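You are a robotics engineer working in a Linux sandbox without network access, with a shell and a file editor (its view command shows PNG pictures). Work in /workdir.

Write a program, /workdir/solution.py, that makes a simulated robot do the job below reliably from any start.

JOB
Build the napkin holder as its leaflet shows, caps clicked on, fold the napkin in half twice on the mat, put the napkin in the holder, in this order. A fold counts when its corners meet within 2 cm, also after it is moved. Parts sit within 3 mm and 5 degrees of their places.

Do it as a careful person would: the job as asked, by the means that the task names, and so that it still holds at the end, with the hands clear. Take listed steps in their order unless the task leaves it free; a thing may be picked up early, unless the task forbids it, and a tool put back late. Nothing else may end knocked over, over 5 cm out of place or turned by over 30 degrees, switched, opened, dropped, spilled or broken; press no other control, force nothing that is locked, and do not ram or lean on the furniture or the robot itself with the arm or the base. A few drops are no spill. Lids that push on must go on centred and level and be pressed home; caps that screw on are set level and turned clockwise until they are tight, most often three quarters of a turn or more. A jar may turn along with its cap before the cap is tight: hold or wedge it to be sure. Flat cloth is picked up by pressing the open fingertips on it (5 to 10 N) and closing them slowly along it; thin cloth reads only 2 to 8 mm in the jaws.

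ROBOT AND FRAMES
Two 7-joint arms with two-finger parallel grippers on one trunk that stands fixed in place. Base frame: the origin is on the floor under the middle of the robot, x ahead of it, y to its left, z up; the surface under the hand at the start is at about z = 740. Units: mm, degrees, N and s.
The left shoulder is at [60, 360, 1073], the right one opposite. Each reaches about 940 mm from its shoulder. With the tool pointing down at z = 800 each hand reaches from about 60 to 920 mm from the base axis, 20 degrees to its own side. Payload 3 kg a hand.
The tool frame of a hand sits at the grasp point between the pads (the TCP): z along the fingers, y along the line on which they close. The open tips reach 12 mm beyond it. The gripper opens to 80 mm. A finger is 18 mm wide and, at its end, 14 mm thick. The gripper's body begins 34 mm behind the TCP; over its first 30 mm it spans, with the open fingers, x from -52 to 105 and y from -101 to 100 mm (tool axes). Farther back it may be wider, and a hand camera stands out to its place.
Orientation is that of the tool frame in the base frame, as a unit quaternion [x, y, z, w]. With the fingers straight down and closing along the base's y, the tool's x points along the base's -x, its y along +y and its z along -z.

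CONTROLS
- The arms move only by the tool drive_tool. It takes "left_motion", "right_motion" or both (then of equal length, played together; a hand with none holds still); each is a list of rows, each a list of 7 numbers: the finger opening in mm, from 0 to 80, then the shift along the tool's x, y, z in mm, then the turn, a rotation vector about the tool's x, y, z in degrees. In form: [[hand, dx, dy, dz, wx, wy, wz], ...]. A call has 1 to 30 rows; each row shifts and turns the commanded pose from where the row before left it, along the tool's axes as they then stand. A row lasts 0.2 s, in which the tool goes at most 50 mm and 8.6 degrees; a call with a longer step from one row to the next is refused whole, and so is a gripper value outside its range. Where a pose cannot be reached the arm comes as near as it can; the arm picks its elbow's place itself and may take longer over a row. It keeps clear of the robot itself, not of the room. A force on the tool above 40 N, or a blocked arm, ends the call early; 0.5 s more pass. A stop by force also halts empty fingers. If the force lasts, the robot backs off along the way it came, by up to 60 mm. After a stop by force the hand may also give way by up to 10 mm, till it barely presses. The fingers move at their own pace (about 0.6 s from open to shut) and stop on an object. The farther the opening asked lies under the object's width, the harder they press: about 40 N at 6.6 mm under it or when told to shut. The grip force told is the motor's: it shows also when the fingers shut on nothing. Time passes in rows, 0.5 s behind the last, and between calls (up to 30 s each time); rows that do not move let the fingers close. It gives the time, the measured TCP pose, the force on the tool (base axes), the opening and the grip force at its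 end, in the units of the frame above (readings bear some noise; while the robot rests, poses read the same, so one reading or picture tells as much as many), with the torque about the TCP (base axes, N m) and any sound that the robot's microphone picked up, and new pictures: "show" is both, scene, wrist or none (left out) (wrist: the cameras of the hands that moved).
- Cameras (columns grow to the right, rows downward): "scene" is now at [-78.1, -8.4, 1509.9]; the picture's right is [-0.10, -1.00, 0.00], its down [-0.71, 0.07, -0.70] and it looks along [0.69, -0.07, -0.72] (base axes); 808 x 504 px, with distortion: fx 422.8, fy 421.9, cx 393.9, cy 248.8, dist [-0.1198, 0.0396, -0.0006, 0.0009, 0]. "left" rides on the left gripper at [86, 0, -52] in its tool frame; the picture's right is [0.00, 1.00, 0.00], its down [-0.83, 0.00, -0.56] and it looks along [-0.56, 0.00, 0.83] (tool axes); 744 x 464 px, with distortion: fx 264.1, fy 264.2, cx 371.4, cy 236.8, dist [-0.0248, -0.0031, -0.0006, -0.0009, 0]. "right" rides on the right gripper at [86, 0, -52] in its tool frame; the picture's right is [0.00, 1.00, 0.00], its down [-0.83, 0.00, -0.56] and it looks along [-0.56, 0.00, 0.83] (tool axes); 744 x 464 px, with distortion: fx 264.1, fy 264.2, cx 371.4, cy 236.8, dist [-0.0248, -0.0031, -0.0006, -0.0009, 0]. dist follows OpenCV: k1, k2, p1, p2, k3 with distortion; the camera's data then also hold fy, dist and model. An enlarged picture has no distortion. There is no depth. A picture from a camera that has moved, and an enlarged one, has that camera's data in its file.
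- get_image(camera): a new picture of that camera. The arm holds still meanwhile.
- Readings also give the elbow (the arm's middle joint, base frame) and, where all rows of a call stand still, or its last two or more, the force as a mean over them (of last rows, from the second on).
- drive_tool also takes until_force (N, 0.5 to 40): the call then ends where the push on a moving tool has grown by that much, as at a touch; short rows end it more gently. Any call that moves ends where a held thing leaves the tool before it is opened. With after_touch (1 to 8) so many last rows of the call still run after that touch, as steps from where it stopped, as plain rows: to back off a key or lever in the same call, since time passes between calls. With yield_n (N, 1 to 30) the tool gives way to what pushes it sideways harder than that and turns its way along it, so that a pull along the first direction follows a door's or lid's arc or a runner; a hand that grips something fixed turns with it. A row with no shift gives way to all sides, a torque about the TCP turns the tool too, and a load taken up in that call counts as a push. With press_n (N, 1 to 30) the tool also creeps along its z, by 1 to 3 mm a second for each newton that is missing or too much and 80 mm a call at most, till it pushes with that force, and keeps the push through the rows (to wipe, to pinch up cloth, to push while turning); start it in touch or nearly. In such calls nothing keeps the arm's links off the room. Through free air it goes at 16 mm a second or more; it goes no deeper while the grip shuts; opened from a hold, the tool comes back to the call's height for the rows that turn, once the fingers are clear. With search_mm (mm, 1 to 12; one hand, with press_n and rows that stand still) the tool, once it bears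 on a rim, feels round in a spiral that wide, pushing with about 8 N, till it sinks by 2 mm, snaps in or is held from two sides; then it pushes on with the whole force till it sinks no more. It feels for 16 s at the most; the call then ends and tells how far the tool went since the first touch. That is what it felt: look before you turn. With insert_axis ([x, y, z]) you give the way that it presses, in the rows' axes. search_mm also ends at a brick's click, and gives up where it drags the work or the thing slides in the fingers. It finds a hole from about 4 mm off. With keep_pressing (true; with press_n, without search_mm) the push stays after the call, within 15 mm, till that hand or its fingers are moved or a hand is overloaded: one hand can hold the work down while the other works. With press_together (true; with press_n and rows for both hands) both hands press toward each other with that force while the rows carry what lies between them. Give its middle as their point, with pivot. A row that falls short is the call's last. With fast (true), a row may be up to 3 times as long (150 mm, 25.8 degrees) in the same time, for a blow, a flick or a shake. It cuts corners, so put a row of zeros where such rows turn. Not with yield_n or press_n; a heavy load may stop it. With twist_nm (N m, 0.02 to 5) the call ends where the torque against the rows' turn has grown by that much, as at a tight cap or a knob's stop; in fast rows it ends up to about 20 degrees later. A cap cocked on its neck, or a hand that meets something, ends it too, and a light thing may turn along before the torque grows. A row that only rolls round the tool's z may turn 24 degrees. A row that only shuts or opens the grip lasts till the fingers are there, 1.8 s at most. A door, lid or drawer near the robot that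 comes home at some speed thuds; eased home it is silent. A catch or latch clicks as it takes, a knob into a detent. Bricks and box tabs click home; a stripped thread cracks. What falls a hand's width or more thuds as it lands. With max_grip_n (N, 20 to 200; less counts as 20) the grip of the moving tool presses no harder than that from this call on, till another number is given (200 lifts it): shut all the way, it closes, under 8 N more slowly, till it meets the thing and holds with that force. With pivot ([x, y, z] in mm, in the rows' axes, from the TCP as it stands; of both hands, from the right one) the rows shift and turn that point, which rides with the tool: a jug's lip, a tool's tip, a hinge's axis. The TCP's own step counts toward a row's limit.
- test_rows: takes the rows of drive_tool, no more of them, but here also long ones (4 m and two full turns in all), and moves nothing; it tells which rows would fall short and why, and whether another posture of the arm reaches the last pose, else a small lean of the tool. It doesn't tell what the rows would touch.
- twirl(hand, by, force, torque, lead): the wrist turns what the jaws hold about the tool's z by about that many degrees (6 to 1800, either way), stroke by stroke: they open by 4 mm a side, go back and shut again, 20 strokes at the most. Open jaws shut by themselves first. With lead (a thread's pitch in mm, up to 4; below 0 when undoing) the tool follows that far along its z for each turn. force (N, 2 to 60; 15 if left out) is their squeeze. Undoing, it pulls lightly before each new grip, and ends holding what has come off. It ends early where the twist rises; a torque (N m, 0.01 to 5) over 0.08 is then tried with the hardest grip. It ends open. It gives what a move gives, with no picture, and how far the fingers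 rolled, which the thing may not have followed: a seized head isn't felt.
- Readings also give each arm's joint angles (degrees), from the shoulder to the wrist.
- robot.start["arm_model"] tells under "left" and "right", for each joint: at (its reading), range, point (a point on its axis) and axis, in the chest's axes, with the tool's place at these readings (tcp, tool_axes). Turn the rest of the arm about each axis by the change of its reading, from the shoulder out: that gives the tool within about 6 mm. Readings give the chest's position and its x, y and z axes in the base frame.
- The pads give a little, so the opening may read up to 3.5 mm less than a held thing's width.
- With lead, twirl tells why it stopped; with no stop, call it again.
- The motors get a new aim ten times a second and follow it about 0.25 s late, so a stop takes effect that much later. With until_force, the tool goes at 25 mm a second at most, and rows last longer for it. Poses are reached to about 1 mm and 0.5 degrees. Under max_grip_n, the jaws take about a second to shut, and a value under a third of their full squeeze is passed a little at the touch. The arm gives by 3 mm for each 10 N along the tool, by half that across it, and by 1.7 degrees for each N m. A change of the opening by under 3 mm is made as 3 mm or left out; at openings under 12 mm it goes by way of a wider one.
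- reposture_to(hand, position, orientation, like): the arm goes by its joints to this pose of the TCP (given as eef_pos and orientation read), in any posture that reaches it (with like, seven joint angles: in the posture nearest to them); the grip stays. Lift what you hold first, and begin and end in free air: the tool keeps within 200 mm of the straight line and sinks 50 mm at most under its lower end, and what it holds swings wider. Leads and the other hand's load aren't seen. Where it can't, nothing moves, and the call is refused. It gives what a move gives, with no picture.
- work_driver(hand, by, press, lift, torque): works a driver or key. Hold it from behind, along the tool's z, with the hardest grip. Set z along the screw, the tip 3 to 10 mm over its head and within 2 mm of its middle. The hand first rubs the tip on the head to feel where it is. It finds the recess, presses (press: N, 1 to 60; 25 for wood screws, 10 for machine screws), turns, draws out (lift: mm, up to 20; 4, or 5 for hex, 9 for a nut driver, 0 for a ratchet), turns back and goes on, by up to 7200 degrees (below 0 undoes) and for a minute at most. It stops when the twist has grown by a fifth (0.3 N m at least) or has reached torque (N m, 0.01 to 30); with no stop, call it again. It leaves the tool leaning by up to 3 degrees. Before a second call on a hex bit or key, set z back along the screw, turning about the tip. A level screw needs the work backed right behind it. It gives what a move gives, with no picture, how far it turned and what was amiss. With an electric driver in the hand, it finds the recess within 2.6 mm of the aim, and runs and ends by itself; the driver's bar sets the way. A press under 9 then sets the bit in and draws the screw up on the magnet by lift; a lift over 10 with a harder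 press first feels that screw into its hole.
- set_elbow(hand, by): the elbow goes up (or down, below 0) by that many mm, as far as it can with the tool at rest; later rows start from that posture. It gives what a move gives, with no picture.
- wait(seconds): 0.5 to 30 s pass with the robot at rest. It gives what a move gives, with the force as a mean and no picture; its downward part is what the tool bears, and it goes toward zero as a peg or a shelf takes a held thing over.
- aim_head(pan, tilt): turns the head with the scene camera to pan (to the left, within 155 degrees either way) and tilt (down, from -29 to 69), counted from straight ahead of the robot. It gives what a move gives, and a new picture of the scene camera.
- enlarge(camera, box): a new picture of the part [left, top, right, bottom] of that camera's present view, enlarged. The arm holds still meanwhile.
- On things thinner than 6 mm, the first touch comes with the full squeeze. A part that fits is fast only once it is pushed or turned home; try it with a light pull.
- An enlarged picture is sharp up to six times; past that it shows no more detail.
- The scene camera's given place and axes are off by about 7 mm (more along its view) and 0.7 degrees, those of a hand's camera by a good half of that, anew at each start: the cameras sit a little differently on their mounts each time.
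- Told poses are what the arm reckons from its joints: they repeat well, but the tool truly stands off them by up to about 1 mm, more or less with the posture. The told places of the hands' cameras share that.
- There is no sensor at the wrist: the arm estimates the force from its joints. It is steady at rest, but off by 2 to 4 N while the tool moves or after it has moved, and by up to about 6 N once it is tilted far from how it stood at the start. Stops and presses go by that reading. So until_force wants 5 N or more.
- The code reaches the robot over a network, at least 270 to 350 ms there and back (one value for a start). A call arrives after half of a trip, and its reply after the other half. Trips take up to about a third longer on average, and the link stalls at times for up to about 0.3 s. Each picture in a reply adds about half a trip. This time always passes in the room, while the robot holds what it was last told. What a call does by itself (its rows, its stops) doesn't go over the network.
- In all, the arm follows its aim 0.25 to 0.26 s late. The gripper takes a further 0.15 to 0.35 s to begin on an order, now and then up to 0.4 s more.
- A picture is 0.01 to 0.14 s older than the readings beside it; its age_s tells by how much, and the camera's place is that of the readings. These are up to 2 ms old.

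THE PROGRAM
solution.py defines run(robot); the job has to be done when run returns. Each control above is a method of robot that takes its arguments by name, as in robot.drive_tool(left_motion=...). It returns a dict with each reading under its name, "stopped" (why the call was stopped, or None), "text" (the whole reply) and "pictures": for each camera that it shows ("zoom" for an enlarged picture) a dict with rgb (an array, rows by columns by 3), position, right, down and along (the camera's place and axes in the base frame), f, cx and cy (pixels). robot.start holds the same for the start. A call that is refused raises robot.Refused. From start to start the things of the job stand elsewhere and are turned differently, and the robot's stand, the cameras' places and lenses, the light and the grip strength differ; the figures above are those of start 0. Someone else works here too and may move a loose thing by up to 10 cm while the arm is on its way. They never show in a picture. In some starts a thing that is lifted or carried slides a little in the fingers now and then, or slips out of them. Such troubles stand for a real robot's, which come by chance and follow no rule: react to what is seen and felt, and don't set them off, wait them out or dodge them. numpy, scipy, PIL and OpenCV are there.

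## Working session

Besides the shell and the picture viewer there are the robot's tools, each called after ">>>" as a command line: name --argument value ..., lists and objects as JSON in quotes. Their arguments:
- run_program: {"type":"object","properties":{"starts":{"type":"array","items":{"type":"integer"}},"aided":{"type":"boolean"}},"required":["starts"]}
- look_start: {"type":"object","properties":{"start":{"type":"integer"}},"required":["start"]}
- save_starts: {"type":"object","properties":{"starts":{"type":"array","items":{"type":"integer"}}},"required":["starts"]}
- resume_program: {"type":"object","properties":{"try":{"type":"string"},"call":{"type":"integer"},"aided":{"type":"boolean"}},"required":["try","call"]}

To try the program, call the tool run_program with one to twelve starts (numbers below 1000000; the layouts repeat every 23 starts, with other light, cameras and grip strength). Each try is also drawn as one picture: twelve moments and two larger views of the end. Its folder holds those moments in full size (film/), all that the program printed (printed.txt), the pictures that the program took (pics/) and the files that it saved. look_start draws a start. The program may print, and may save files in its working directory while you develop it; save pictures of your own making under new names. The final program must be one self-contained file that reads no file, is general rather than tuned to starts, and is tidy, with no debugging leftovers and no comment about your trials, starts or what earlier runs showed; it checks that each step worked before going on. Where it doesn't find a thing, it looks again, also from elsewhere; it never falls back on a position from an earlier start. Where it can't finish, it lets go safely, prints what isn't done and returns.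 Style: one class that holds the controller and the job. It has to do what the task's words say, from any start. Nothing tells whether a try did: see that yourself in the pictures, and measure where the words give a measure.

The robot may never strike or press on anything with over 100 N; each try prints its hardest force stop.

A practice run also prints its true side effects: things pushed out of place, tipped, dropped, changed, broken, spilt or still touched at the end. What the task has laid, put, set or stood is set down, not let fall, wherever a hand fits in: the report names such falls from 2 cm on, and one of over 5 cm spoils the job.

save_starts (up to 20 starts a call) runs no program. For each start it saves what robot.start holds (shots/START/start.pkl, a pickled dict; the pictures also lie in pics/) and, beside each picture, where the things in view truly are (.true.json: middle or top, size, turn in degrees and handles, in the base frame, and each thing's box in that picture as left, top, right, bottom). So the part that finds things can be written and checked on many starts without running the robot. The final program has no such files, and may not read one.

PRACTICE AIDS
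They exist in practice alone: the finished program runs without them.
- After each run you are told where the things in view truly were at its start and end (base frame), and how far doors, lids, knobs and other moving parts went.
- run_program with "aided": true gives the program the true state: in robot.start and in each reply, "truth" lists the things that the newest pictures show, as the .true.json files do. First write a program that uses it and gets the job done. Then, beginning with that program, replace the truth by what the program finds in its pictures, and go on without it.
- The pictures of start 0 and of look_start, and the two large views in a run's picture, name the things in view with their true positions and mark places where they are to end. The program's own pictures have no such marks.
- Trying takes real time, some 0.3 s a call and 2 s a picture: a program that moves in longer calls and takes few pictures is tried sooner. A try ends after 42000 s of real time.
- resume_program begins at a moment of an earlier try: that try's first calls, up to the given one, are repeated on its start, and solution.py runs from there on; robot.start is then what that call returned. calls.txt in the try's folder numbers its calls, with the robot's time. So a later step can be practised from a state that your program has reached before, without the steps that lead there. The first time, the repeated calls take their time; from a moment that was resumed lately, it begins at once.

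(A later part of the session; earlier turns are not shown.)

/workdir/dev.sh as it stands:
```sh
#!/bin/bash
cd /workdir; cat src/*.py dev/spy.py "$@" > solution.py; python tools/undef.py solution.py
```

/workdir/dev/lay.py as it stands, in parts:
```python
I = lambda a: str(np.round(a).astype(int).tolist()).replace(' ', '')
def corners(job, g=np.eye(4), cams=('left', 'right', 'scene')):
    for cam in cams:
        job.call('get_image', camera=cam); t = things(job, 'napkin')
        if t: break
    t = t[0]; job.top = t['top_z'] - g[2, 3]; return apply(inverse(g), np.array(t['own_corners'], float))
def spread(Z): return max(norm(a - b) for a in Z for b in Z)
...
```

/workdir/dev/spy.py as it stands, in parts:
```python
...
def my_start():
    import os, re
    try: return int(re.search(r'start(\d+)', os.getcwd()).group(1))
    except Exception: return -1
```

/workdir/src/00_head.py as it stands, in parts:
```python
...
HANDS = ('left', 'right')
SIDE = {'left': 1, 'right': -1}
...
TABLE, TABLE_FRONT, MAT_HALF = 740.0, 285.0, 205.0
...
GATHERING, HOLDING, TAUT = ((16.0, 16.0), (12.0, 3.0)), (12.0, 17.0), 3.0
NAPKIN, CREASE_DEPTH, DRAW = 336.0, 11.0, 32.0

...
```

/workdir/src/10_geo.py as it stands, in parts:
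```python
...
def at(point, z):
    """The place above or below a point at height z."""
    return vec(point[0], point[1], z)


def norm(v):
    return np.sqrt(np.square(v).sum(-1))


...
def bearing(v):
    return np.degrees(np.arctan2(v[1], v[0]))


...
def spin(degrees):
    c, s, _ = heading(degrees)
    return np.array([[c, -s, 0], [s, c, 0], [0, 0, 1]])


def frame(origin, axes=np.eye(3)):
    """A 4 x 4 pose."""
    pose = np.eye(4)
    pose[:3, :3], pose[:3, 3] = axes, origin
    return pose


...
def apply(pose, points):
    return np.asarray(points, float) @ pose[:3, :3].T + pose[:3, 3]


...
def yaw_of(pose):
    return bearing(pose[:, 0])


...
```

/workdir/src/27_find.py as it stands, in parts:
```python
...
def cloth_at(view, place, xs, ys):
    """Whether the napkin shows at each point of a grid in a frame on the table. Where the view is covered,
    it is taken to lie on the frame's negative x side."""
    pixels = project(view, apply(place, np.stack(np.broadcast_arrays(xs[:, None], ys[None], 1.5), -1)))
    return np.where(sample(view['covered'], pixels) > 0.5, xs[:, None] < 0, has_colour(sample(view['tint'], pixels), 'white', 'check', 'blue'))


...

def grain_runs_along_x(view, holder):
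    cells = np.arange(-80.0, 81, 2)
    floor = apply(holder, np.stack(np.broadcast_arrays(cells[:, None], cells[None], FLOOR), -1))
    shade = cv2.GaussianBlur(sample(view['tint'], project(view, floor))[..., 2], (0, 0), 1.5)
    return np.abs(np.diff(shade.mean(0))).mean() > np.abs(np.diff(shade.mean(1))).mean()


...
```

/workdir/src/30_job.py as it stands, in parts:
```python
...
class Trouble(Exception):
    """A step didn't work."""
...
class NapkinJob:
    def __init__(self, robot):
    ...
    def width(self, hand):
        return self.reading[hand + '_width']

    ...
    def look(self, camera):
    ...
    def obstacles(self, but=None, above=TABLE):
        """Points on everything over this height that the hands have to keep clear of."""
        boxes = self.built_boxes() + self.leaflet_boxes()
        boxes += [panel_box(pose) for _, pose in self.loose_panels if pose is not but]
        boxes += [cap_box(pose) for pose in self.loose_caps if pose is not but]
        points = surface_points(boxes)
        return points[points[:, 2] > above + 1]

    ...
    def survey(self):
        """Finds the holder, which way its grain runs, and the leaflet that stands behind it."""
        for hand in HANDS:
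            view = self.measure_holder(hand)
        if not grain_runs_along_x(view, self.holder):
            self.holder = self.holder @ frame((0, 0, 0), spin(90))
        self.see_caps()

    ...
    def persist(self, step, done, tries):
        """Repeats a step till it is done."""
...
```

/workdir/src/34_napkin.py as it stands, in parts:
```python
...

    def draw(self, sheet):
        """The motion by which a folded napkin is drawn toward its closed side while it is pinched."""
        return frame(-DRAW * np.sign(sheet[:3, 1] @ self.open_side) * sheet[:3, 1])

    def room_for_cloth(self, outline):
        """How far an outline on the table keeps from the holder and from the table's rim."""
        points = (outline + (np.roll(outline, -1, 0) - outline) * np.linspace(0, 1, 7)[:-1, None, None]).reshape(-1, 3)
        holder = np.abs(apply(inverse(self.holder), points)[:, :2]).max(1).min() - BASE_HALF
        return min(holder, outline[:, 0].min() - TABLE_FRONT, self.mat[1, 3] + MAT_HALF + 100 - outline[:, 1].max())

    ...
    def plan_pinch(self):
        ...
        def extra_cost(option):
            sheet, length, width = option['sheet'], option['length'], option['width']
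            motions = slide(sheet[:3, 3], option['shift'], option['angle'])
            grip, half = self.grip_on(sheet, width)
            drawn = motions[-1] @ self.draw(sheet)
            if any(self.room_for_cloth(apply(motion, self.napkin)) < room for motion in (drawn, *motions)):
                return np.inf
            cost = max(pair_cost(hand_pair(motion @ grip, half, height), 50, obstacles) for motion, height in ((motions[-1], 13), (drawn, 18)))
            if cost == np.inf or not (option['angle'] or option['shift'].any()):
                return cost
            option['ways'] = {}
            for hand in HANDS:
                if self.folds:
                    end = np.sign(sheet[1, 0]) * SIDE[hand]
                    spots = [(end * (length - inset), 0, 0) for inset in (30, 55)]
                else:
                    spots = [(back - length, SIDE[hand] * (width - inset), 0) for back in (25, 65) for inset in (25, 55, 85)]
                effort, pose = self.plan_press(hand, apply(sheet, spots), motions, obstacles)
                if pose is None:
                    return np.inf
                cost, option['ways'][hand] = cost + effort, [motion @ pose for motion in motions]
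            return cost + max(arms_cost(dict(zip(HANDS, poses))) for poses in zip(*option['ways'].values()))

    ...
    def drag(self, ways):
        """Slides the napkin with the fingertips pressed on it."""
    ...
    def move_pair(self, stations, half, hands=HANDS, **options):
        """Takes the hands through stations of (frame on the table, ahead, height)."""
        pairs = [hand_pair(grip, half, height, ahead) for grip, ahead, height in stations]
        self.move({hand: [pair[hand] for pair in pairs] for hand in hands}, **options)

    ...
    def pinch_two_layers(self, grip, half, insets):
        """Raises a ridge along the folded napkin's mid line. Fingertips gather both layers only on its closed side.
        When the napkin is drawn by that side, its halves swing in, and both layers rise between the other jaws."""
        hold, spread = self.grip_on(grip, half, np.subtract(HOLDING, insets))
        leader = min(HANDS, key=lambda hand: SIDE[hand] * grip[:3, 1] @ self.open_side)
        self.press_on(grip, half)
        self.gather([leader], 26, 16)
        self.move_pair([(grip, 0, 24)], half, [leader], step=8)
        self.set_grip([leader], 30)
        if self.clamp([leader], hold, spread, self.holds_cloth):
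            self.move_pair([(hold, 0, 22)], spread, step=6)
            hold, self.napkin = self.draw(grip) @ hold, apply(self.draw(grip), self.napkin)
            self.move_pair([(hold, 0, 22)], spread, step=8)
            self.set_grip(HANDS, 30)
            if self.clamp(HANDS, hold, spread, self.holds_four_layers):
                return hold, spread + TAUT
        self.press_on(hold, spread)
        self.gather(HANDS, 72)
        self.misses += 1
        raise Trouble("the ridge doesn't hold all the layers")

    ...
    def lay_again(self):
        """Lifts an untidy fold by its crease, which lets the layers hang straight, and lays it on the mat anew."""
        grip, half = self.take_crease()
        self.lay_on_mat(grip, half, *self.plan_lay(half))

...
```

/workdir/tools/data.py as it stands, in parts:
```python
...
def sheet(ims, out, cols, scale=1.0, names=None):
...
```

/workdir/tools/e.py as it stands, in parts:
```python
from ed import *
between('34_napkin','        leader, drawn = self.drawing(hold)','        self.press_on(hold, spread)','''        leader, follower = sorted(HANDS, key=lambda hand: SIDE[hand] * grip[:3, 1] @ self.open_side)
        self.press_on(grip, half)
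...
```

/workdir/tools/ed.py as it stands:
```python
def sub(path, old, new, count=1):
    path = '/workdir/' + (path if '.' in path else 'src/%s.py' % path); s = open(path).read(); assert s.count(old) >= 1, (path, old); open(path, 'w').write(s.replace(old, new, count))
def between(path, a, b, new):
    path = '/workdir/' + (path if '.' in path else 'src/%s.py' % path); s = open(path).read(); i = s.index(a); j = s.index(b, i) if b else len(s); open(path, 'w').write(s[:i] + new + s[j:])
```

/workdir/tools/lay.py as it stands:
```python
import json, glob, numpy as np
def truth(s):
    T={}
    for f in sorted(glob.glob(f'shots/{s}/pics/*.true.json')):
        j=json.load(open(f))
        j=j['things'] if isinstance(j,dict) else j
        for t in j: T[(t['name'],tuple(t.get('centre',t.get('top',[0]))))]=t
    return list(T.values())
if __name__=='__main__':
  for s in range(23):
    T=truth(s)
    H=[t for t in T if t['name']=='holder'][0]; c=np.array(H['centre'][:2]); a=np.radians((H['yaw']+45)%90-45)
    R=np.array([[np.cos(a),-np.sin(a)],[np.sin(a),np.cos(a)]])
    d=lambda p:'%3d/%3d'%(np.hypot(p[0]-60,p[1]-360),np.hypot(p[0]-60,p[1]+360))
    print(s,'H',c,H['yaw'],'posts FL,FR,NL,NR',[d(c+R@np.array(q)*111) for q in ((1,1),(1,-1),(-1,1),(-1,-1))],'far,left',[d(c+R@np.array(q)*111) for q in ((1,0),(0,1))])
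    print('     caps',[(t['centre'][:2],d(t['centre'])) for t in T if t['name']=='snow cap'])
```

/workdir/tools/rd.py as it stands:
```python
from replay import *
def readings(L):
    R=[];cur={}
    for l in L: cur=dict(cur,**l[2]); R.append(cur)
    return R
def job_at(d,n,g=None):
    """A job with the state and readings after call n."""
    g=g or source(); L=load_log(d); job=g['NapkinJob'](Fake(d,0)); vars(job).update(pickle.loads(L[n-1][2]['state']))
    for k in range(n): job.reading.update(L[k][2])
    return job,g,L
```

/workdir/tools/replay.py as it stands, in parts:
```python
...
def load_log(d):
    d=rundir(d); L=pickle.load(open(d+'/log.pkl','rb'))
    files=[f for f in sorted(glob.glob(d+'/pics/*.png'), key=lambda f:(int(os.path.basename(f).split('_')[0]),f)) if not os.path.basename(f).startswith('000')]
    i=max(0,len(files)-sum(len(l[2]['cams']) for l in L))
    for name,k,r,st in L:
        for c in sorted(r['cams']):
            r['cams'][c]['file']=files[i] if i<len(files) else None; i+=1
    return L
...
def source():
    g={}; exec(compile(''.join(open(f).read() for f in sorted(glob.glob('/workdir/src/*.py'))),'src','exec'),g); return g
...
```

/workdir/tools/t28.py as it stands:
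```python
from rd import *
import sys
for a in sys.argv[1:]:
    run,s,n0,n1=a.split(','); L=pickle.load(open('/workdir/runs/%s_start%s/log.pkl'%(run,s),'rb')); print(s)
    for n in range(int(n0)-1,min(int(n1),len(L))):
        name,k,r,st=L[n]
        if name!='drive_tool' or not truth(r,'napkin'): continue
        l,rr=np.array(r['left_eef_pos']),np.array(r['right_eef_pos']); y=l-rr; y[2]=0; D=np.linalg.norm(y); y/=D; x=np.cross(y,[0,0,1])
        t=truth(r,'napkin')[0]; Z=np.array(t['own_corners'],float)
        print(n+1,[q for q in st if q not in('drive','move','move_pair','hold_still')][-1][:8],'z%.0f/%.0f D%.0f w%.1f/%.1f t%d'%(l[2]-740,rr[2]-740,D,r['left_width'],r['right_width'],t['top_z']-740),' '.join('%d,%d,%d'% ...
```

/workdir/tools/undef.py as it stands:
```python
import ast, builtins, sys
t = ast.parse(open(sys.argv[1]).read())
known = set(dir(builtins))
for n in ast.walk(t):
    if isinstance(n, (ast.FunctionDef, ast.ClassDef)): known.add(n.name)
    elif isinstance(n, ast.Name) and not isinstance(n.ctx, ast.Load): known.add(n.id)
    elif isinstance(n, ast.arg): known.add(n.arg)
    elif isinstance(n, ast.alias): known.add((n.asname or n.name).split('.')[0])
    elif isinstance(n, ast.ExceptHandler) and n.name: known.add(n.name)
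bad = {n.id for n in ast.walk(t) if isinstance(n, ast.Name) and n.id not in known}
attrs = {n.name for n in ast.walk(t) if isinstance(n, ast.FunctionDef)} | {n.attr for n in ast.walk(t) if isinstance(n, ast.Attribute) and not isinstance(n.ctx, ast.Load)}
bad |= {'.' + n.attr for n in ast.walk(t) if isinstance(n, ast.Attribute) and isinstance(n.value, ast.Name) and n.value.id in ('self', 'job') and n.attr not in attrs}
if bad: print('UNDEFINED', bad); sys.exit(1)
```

```bash
cd /workdir/tools; python t28.py 244,465,20,84; grep -n "" ../runs/244_start465/spy.txt | sed -n 18,50p | cut -c1-190
```

```text
465
21 travel z160/161 D300 w50.0/50.0 t11 -168,17,1 -169,-316,1 166,-311,1 167,8,1 
24 hover_ov z110/110 D290 w50.0/50.0 t11 -168,21,1 -167,-311,1 168,-304,1 167,15,1 
27 fit_to_e z49/50 D290 w50.0/50.0 t11 -169,21,1 -167,-312,1 168,-304,1 167,15,1 
30 press_on z20/20 D288 w50.0/50.0 t11 -168,23,1 -169,-310,1 166,-305,1 167,14,1 
31 press_on z16/16 D289 w50.0/50.0 t11 -167,23,1 -168,-310,1 168,-305,1 168,14,1 
32 press_on z14/14 D288 w50.2/50.0 t11 -167,23,1 -168,-310,1 167,-305,1 167,14,1 
33 gather z14/14 D287 w24.6/24.6 t19 -154,26,1 -155,-311,1 150,-312,1 155,19,1 
34 gather z14/14 D287 w2.2/2.4 t21 -144,27,1 -147,-311,1 130,-320,1 148,12,1 
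35 carry_cl z202/201 D290 w2.2/2.4 t206 -4,23,37 -9,-313,38 -4,-322,57 -4,9,38 
36 carry_cl z205/204 D289 w2.2/2.4 t208 -10,23,40 -20,-313,43 -9,-323,61 -6,9,41 
37 lay_clot z178/178 D288 w2.2/2.4 t182 -2,23,13 -12,-312,16 -2,-323,34 0,9,13 
38 lay_clot z178/179 D288 w2.2/2.4 t182 -3,22,13 -11,-313,17 -2,-323,34 0,9,13 
39 lay_clot z22/22 D288 w2.2/2.4 t26 -147,28,1 -151,-310,1 -132,-317,1 -144,11,1 
40 lay_clot z19/19 D289 w2.2/2.4 t23 -151,23,1 -151,-313,1 -133,-322,1 -148,9,1 
41 set_grip z18/20 D289 w12.2/12.4 t23 -151,24,1 -151,-314,1 -133,-321,1 -148,10,1 
42 lay_clot z43/42 D288 w30.0/30.2 t18 -152,25,1 -153,-312,1 -135,-320,1 -148,10,1 
43 rise z131/131 D288 w30.0/30.2 t18 -151,25,1 -153,-312,1 -135,-320,1 -148,10,1 
45 travel z131/278 D1121 w30.0/30.2 t18 -148,39,1 -182,-296,1 -165,-306,1 -146,24,1 
46 travel z329/278 D976 w30.0/30.2 t18 70,192,1 -25,-131,1 -10,-144,1 69,177,1 
48 travel z160/159 D300 w20.0/20.2 t18 -83,24,1 -85,-313,1 -67,-322,1 -79,9,1 
49 hover_ov z111/110 D278 w20.0/20.2 t18 -83,36,1 -86,-301,1 -69,-309,1 -80,21,1 
52 drag z16/17 D279 w20.0/20.2 t18 -83,36,1 -86,-301,1 -68,-310,1 -80,21,1 
53 drag z14/14 D278 w20.0/20.2 t18 -83,36,1 -87,-301,1 -68,-309,1 -80,22,1 
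54 drag z14/14 D278 w20.0/20.2 t17 -83,36,1 -86,-301,1 -68,-309,1 -80,22,1 
55 rise z119/117 D279 w20.0/20.2 t18 -83,35,1 -87,-301,1 -69,-309,1 -81,22,1 
56 travel z119/283 D980 w20.0/20.2 t18 -15,89,1 -300,-92,1 -296,-112,1 -25,80,1 
58 travel z331/283 D907 w20.0/20.2 t18 237,134,1 -81,25,1 -82,5,1 225,128,1 
60 travel z160/160 D300 w50.0/50.2 t18 173,-63,1 -164,-59,1 -171,-78,1 160,-65,1 
62 hover_ov z110/110 D155 w50.0/50.2 t18 174,8,1 -163,12,1 -171,-6,1 160,5,1 
65 fit_to_e z50/50 D155 w50.0/50.2 t18 175,6,1 -162,12,1 -170,-5,1 161,4,1 
68 press_on z20/20 D141 w50.0/50.2 t18 173,8,1 -163,9,1 -171,-8,1 160,5,1 
69 press_on z17/16 D141 w50.0/50.2 t18 173,7,1 -164,10,1 -172,-7,1 159,5,1 
70 press_on z14/14 D140 w50.0/50.2 t17 173,8,1 -164,11,1 -172,-6,1 159,4,1 
71 gather z14/14 D139 w50.0/25.1 t17 172,0,1 -164,2,1 -169,-15,1 159,-1,1 
72 gather z14/14 D139 w50.0/15.9 t17 172,-4,1 -163,-2,1 -169,-20,1 159,-3,1 
73 pinch_tw z14/18 D141 w50.0/15.9 t18 171,2,1 -164,2,1 -171,-15,1 159,3,1 
74 pinch_tw z14/24 D140 w50.0/15.9 t18 171,0,1 -164,4,1 -172,-13,1 160,1,1 
75 set_grip z14/24 D140 w50.0/30.0 t18 171,0,1 -164,4,1 -172,-12,1 160,0,1 
76 clamp z14/22 D126 w50.0/30.0 t18 171,0,1 -164,3,1 -172,-13,1 159,1,1 
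77 clamp z14/19 D127 w50.0/30.0 t18 171,0,1 -164,5,1 -172,-12,1 160,0,1 
78 clamp z14/19 D126 w50.0/2.7 t19 170,-8,1 -163,0,1 -170,-18,1 160,-5,1 
79 clamp z14/35 D126 w50.0/2.4 t35 169,-8,1 -163,0,1 -169,-18,1 159,-6,1 
80 gather z14/35 D126 w34.3/2.4 t35 164,-3,1 -156,4,1 -164,-13,1 154,-1,1 
81 pinch_tw z19/22 D127 w34.3/2.4 t22 166,-7,1 -157,4,1 -164,-13,1 156,-5,1 
82 pinch_tw z22/22 D126 w34.3/2.4 t22 167,-5,1 -158,5,1 -165,-12,1 157,-4,1 
18:#16 park>travel  r [479.6, -699.4, 1019.5] w79.9 F[-1, 0, -1]
19:#17 see_napkin>overviews pan=0 tilt=47
20:#18 see_napkin>overviews camera=scene
21:#19 views>travel  l [563.2, 270.9, 1070.1] w79.9 F[0, 0, 1]
22:#20 see_napkin>views camera=left
23:#20    track track_holder sup 0.93 step [-0.44  2.33 -0.75 -0.06 -0.05 -0.3 ]
24:#21 hover_over_napkin>travel  l [663.2, 427.4, 900.4] w50.0 F[-1, -3, 0] r [642.7, 127.7, 900.6] w50.0 F[0, 0, -1]
25:#22 hover_over_napkin>swing_elbow hand=left position=[663.2, 427.4, 900.4] orientation=[0.733, 0.68, -0.002, -0.001] like=[-41.37563543891512, 35.0, 50.0, 114.4, -30.0, 43.2, -80.67181859
26:#23 hover_over_napkin>swing_elbow hand=right position=[643.0, 127.0, 900.5] orientation=[-0.678, 0.736, -0.001, 0.001] like=[4.873171003017184, 35.0, 50.0, 67.9, -30.0, 64.5, -25.42910149
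27:#24 fold>hover_over_napkin  l [662.5, 421.5, 850.3] w50.0 F[-2, 0, 1] r [640.9, 132.4, 850.3] w50.0 F[1, 0, 0]
28:#25 fold>hover_over_napkin camera=left
29:#26 fold>hover_over_napkin camera=right
30:#27 fit_to_edges>move_pair  l [663.0, 421.2, 789.1] w50.0 F[0, -2, 0] r [640.7, 132.4, 789.5] w50.0 F[1, -1, -1]
31:#28 fold>fit_to_edges camera=left
32:#29 fold>fit_to_edges camera=right
33:#30 press_on>move_pair  l [662.7, 420.9, 760.5] w50.0 F[-2, -2, 1] r [642.8, 133.2, 760.4] w50.0 F[1, -1, 0]
34:#31 press_on>move_pair  l [661.4, 421.2, 756.2] w50.0 F[-1, 0, 1] r [641.2, 133.3, 756.0] w50.0 F[0, -1, 1]
35:#32 pinch_one_layer>press_on press_n=7 keep_pressing=True l [661.6, 421.3, 753.8] w50.2 F[-2, -1, 7] r [642.2, 133.9, 753.6] w50.0 F[-1, -2, 6]
36:#33 gather2>gather press_n=7 keep_pressing=True l [661.9, 420.4, 753.6] w24.6 F[-2, 1, 9] r [642.2, 134.0, 753.6] w24.6 F[2, -2, 6]
37:#34 gather2>gather press_n=7 keep_pressing=True l [661.7, 420.6, 753.7] w2.2 F[0, 1, 8] r [642.6, 134.2, 753.6] w2.4 F[0, -2, 7]
38:#35 carry_cloth>move_pair  l [661.4, 422.2, 942.5] w2.2 F[0, -1, 0] r [641.9, 133.1, 941.0] w2.4 F[0, 0, -1]
39:#36 carry_cloth>move_pair  l [523.9, 472.6, 944.9] w2.2 F[-1, 0, 0] r [425.5, 200.6, 944.5] w2.4 F[1, -2, 0]
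40:#37 lay_cloth>move_pair  l [525.2, 471.2, 918.0] w2.2 F[0, -2, 0] r [425.4, 200.9, 918.5] w2.4 F[0, -1, 1]
41:#38 lay2>lay_cloth  l [525.5, 471.2, 917.7] w2.2 F[0, -2, 0] r [425.7, 201.0, 918.7] w2.4 F[0, -1, 0]
42:#39 lay_cloth>move_pair  l [731.7, 395.3, 762.5] w2.2 F[0, 0, 1] r [634.0, 124.7, 762.3] w2.4 F[1, -2, 0]
43:#40 lay_cloth>move_pair  l [764.2, 384.7, 758.6] w2.2 F[0, 1, 1] r [664.7, 113.3, 759.3] w2.4 F[0, -2, -1]
44:#41 set_grip2>set_grip  l [764.2, 384.8, 758.5] w12.2 F[0, 1, 0] r [664.7, 113.5, 759.5] w12.4 F[0, -2, -1]
45:#42 lay_cloth>move_pair  l [764.3, 384.1, 782.6] w30.0 F[0, -1, 0] r [665.8, 113.6, 782.3] w30.2 F[0, 1, 0]
46:#43 lay_cloth>rise  l [763.6, 384.6, 871.0] w30.0 F[-1, 0, 0] r [665.6, 113.5, 870.8] w30.2 F[0, -2, 0]
47:#44 lay2>corners camera=left
48:#45 park>travel  r [482.3, -700.8, 1018.0] w30.2 F[0, -1, -1]
49:#46 views>travel  l [547.1, 272.7, 1068.8] w30.0 F[0, -1, 1]
50:#47 see_napkin>views camera=left
```

```bash
cd /workdir/tools; python - <<'E'
from ed import *
sub('27_find', "def grain_runs_along_x", '''def arch_depth(view):
    """How much farther in the table shows between the open jaws than beside them, under the napkin's raised edge."""
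    xs, ys = np.arange(36, -24, -0.5), np.arange(-40, 41, 1.0)
    cloth = cloth_at(view, frame(at(view['tool'][:3, 3], TABLE), spin(bearing(view['tool'][:3, 0]))), xs, ys)
    edge = xs[np.cumsum(1 - 2 * cloth, axis=0).argmax(0)]
    return np.median(edge[np.abs(ys) > 28]) - ndimage.median_filter(edge, 3)[np.abs(ys) < 16].min()


def grain_runs_along_x''')
E
grep -n "def yaw_of\|def tool\|def hand_pair" -A7 ../src/*.py | cut -c1-200
cat > t29.py <<'E'
from rd import *
import sys
g=source()
for d in sorted(glob.glob('/workdir/runs/%s_*'%sys.argv[1])):
    L=load_log(d); out=[]
    for n,(name,k,r,st) in enumerate(L):
        if name=='enlarge':
            job,g,_=job_at(d,n+1,g); p=dict(r['cams']['zoom']); p['rgb']=np.array(Image.open(p['file']).convert('RGB'))
            cast=job.cast['left'].copy(); cc=g['colour_cast']; g['colour_cast']=lambda t,c:c
            class R:
                def get_image(s,camera): return {'pictures':{camera:p}}
            job.robot=R(); v=job.look('left'); g['colour_cast']=cc
            out.append('%.1f'%g['arch_depth'](v))
    print(d[-3:],out)
E
python t29.py 244
```

```text
../src/10_geo.py:68:def yaw_of(pose):
../src/10_geo.py-69-    return bearing(pose[:, 0])
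../src/10_geo.py-70-
../src/10_geo.py-71-
../src/10_geo.py:72:def tool(point, yaw, lean=0.0, toward=0.0):
../src/10_geo.py-73-    """A tool pose with the fingers down. At yaw 0 the camera is on the robot's side;
../src/10_geo.py-74-    the fingers lean by `lean` degrees toward the bearing `toward`."""
../src/10_geo.py-75-    return frame(point, turn(lean * heading(toward - 90)) @ spin(yaw) @ DOWN)
../src/10_geo.py-76-
../src/10_geo.py-77-
../src/10_geo.py-78-def yaw_and_lean(pose):
../src/10_geo.py-79-    """Splits a tool pose's orientation into its yaw and the rotation vector of its lean."""
--
../src/28_arm.py:98:def hand_pair(grip, half, height, ahead=0.0):
../src/28_arm.py-99-    """The tools on either side of a frame on the table, with their cameras outward. One that leans stands higher."""
../src/28_arm.py-100-    poses = {}
../src/28_arm.py-101-    for hand in HANDS:
../src/28_arm.py-102-        pose = leaning(hand, apply(grip, (ahead, SIDE[hand] * half, height)), yaw_of(grip) - 90 * SIDE[hand])
../src/28_arm.py-103-        poses[hand] = shifted(pose, (0, 0, 0.4 * norm(yaw_and_lean(pose)[1]) * (height < 50)))
../src/28_arm.py-104-    return poses
../src/28_arm.py-105-
460 ['6.0']
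461 ['0.5', '0.0', '18.0']
462 ['8.0']
465 ['0.0', '6.5', '4.5', '0.0']
466 ['5.0']
471 ['10.0']
472 ['6.5']
474 ['6.0']
475 ['4.0']
477 ['13.5']
479 ['6.0']
480 ['6.0']
```

```bash
cd /workdir/tools; cat > t29.py <<'E'
from rd import *
import sys
g=source(); ims=[];labs=[]
for d in sorted(glob.glob('/workdir/runs/%s_*'%sys.argv[1])):
    L=load_log(d); out=[]
    for n,(name,k,r,st) in enumerate(L):
        if name=='enlarge':
            job,g,_=job_at(d,n+1,g); p=dict(r['cams']['zoom']); p['rgb']=np.array(Image.open(p['file']).convert('RGB'))
            cast=job.cast['left'].copy(); cc=g['colour_cast']; g['colour_cast']=lambda t,c:c
            class R:
                def get_image(s,camera): return {'pictures':{camera:p}}
            job.robot=R(); v=job.look('left'); g['colour_cast']=cc
            out.append('%.1f'%g['arch_depth'](v))
            xs, ys = np.arange(36, -24, -0.5), np.arange(-40, 41, 0.5)
            P=g['frame'](g['at'](v['tool'][:3, 3], 740), g['spin'](g['bearing'](v['tool'][:3, 0])))
            px=g['project'](v, g['apply'](P, np.stack(np.broadcast_arrays(xs[:, None], ys[None], 1.5), -1)))
            c=g['cloth_at'](v,P,xs,ys); im=g['sample'](v['rgb'],px)
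            ims.append(np.vstack([im,np.uint8(c[...,None]*np.array([255,255,255]))])); labs.append(d[-3:]+' '+out[-1])
    print(d[-3:],out)
sheet(ims,'/workdir/v/a.png',9,1.0,labs)
E
python t29.py 244 >/dev/null
```

```text
(no output)
```

View /workdir/v/a.png

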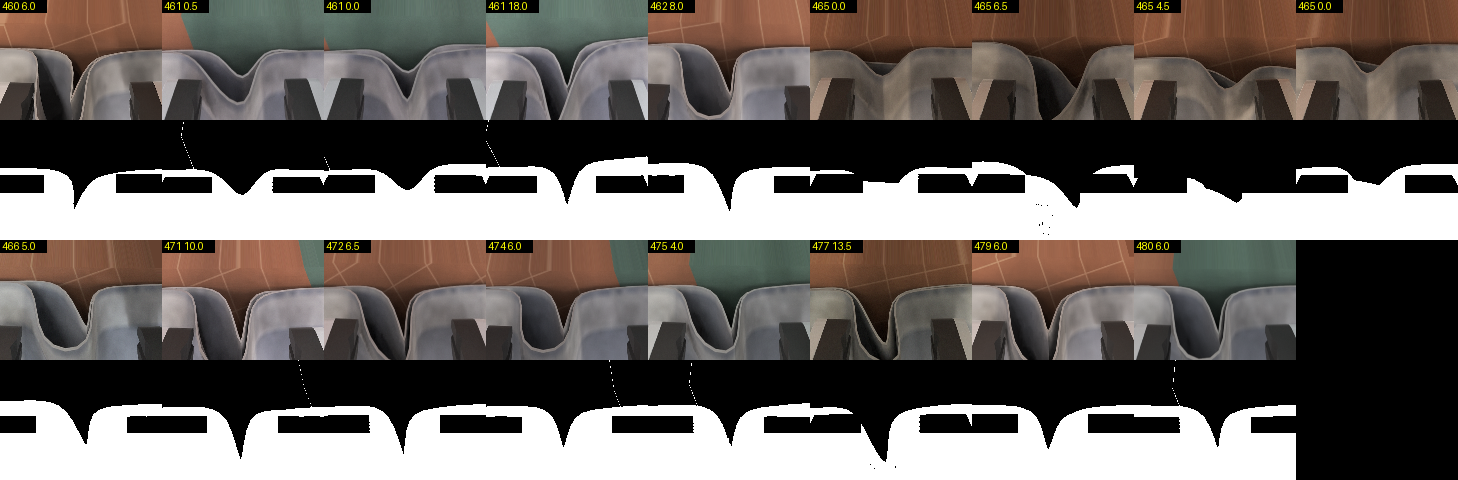

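```bash
cd /workdir/tools; cat > t30.py <<'E'
from rd import *
import sys
g=source()
for d in sorted(glob.glob('/workdir/runs/%s_*'%sys.argv[1])):
    L=load_log(d); out=[]
    for n,(name,k,r,st) in enumerate(L):
        if (name=='enlarge' or (name=='get_image' and 'fit_to_edges' in st and k['camera']=='left')) and len(out)<3:
            job,g,_=job_at(d,n+1,g); p=dict(list(r['cams'].values())[0]); p['rgb']=np.array(Image.open(p['file']).convert('RGB'))
            cc=g['colour_cast']
            if name=='enlarge': g['colour_cast']=lambda t,c:c
            class R:
                def get_image(s,camera): return {'pictures':{camera:p}}
            job.robot=R(); v=job.look('left'); g['colour_cast']=cc
            P=g['frame'](g['at'](v['tool'][:3, 3], 740), g['spin'](g['bearing'](v['tool'][:3, 0])))
            def col(xs,ys): return np.median(g['sample'](v['tint'],g['project'](v, g['apply'](P, np.stack(np.broadcast_arrays(xs[:, None], ys[None], 1.5), -1)))).reshape(-1,3),0)
            out.append('%s cast%s cloth%s out%s'%(name[:3],job.cast['left'],col(np.arange(2,7.),np.r_[-40:-25,25:40])[:2],col(np.arange(22,30.),np.arange(-10,10.))[:2]))
    print(d[-3:],' | '.join(out[1:]))
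E
python t30.py 244
```

```text
460 get cast[ 0.07 -0.01] cloth[ 0.01 -0.01] out[ 0.63 -0.12] | enl cast[ 0.07 -0.01] cloth[0.03 0.  ] out[ 0.68 -0.12]
461 get cast[ 0.   -0.07] cloth[-0.   -0.01] out[-0.09  0.31] | enl cast[ 0.   -0.07] cloth[0.01 0.  ] out[-0.1   0.33]
462 get cast[ 0.02 -0.05] cloth[ 0.01 -0.  ] out[ 0.65 -0.11] | enl cast[ 0.02 -0.05] cloth[0.02 0.01] out[ 0.66 -0.11]
465 get cast[ 0.19 -0.01] cloth[-0.  0.] out[ 0.59 -0.09] | enl cast[ 0.19 -0.01] cloth[0.01 0.01] out[ 0.61 -0.1 ]
466 get cast[-0.03  0.02] cloth[ 0.02 -0.02] out[ 0.62 -0.13] | enl cast[-0.03  0.02] cloth[ 0.04 -0.01] out[ 0.68 -0.13]
471 get cast[ 0.01 -0.07] cloth[0. 0.] out[ 0.63 -0.11] | enl cast[ 0.01 -0.07] cloth[0.01 0.01] out[ 0.65 -0.1 ]
472 get cast[ 0.03 -0.03] cloth[ 0.   -0.01] out[ 0.63 -0.11] | enl cast[ 0.03 -0.03] cloth[ 0.01 -0.  ] out[ 0.65 -0.12]
474 get cast[-0.01 -0.04] cloth[0.   0.01] out[ 0.64 -0.11] | enl cast[-0.01 -0.04] cloth[0.02 0.01] out[ 0.67 -0.11]
475 get cast[0. 0.] cloth[-0.   -0.01] out[-0.1   0.32] | enl cast[0. 0.] cloth[0.01 0.  ] out[-0.09  0.32]
477 get cast[0.09 0.07] cloth[ 0.01 -0.02] out[ 0.64 -0.12] | enl cast[0.09 0.07] cloth[ 0.02 -0.01] out[ 0.66 -0.13]
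479 get cast[ 0.06 -0.03] cloth[ 0. -0.] out[ 0.62 -0.11] | enl cast[ 0.06 -0.03] cloth[0.01 0.  ] out[ 0.64 -0.12]
480 get cast[-0.01 -0.01] cloth[ 0.01 -0.01] out[-0.09  0.31] | enl cast[-0.01 -0.01] cloth[ 0.02 -0.  ] out[-0.09  0.33]
```

```bash
cd /workdir/tools; python - <<'E'
from ed import *
between('27_find', "def arch_depth", "def grain_runs_along_x", '''def arch_depth(view):
    """How deep a notch the napkin's outline has between the open jaws, where its lowest layer arches off the table."""
    xs, ys = np.arange(24, -36, -0.5), np.arange(-40, 41, 1.0)
    side = frame(at(view['tool'][:3, 3], TABLE), spin(yaw_of(view['tool']))) @ frame((HOLDING[0], 0, 0))
    edge = xs[np.cumsum(1 - 2 * cloth_at(view, side, xs, ys), axis=0).argmax(0)]
    return np.median(edge[np.abs(ys) > 28]) - ndimage.median_filter(edge, 3)[np.abs(ys) < 16].min()


''')
sub('00_head', "NAPKIN, CREASE_DEPTH, DRAW = 336.0, 11.0, 32.0", "NAPKIN, CREASE_DEPTH, DRAWS, ARCH = 336.0, 11.0, (30.0, 7.0, 7.0), 17.0")
between('34_napkin', "    def draw(self", "    def room_for_cloth", '''    def draw(self, sheet, length):
        """The motion by which a folded napkin is drawn toward its closed side while it is pinched."""
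        return frame(-length * np.sign(sheet[:3, 1] @ self.open_side) * sheet[:3, 1])

''')
sub('34_napkin', "self.draw(sheet)", "self.draw(sheet, sum(DRAWS))")
sub('34_napkin', "leader = min(HANDS, key=lambda hand: SIDE[hand] * grip[:3, 1] @ self.open_side)", "leader, follower = sorted(HANDS, key=lambda hand: SIDE[hand] * grip[:3, 1] @ self.open_side)")
sub('34_napkin', """            hold, self.napkin = self.draw(grip) @ hold, apply(self.draw(grip), self.napkin)
            self.move_pair([(hold, 0, 22)], spread, step=8)
""", """            for motion in (self.draw(grip, length) for length in DRAWS):
                hold, self.napkin = motion @ hold, apply(motion, self.napkin)
                self.move_pair([(hold, 0, 22)], spread, step=8)
                if arch_depth(self.look(follower)) > ARCH:
                    break
""")
E
python t29.py 244
cat > ../dev/s7.py <<'E'
def main(job):
    global DRAWS, ARCH, arch_depth
    s = my_start(); out = []; job.survey(); obstacles = job.obstacles
    DRAWS, ARCH = VARIANTS[s % len(VARIANTS)]; out.append('V%d,%d' % (DRAWS[0], ARCH))
    def obs(*a, **k):
        keep = job.seated, job.capped; job.seated = job.capped = {0, 1, 2, 3}
        r = obstacles(*a, **k); job.seated, job.capped = keep; return r
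    job.obstacles = obs; lay = job.lay_cloth; ad = arch_depth; drag = job.drag
    W = lambda hs=HANDS: '/'.join('%.1f' % job.width(h) for h in hs)
    def ti(self, *a): Exception.__init__(self, *a); out.append('!%s#%d' % (a[0][4:20], len(_LOG)))
    Trouble.__init__ = ti
    def arch_depth(v):
        a = ad(v); out.append('a%d' % a); return a
    def drag2(w): out.append('drag'); drag(w)
    job.drag = drag2
    def lay2(half, release, way, path):
        w = W(); lay(half, release, way, path); Z = corners(job, release)
        D = sorted(norm(a - b) for a, b in itertools.combinations(Z, 2))
        out.append('(%s) e%d%st%d' % (w, spread(Z), I(Z[:, 0] * way - 150), job.top) if job.folds else 'f%d' % D[1])
    job.lay_cloth = lay2
    try:
        job.persist(job.fold, lambda: job.folds == 2, 5)
        done = []
        def again(): job.lay_again(); done.append(1)
        job.persist(again, lambda: done, 2)
    except Trouble: pass
    finally: open('summary.txt', 'w').write(' '.join(out))
VARIANTS = [((30, 7, 7), 17), ((26, 6, 6, 6), 16), ((32, 6, 6), 19)]
E
cd ..; ./dev.sh dev/s7.py dev/lay.py
```

```text
460 ['18.2']
461 ['12.0', '11.5', '18.2']
462 ['21.8']
465 ['7.0', '21.2', '14.0', '9.8']
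466 ['20.2']
471 ['23.0']
472 ['20.2']
474 ['19.5']
475 ['18.0']
477 ['27.0']
479 ['20.0']
480 ['20.0']
```

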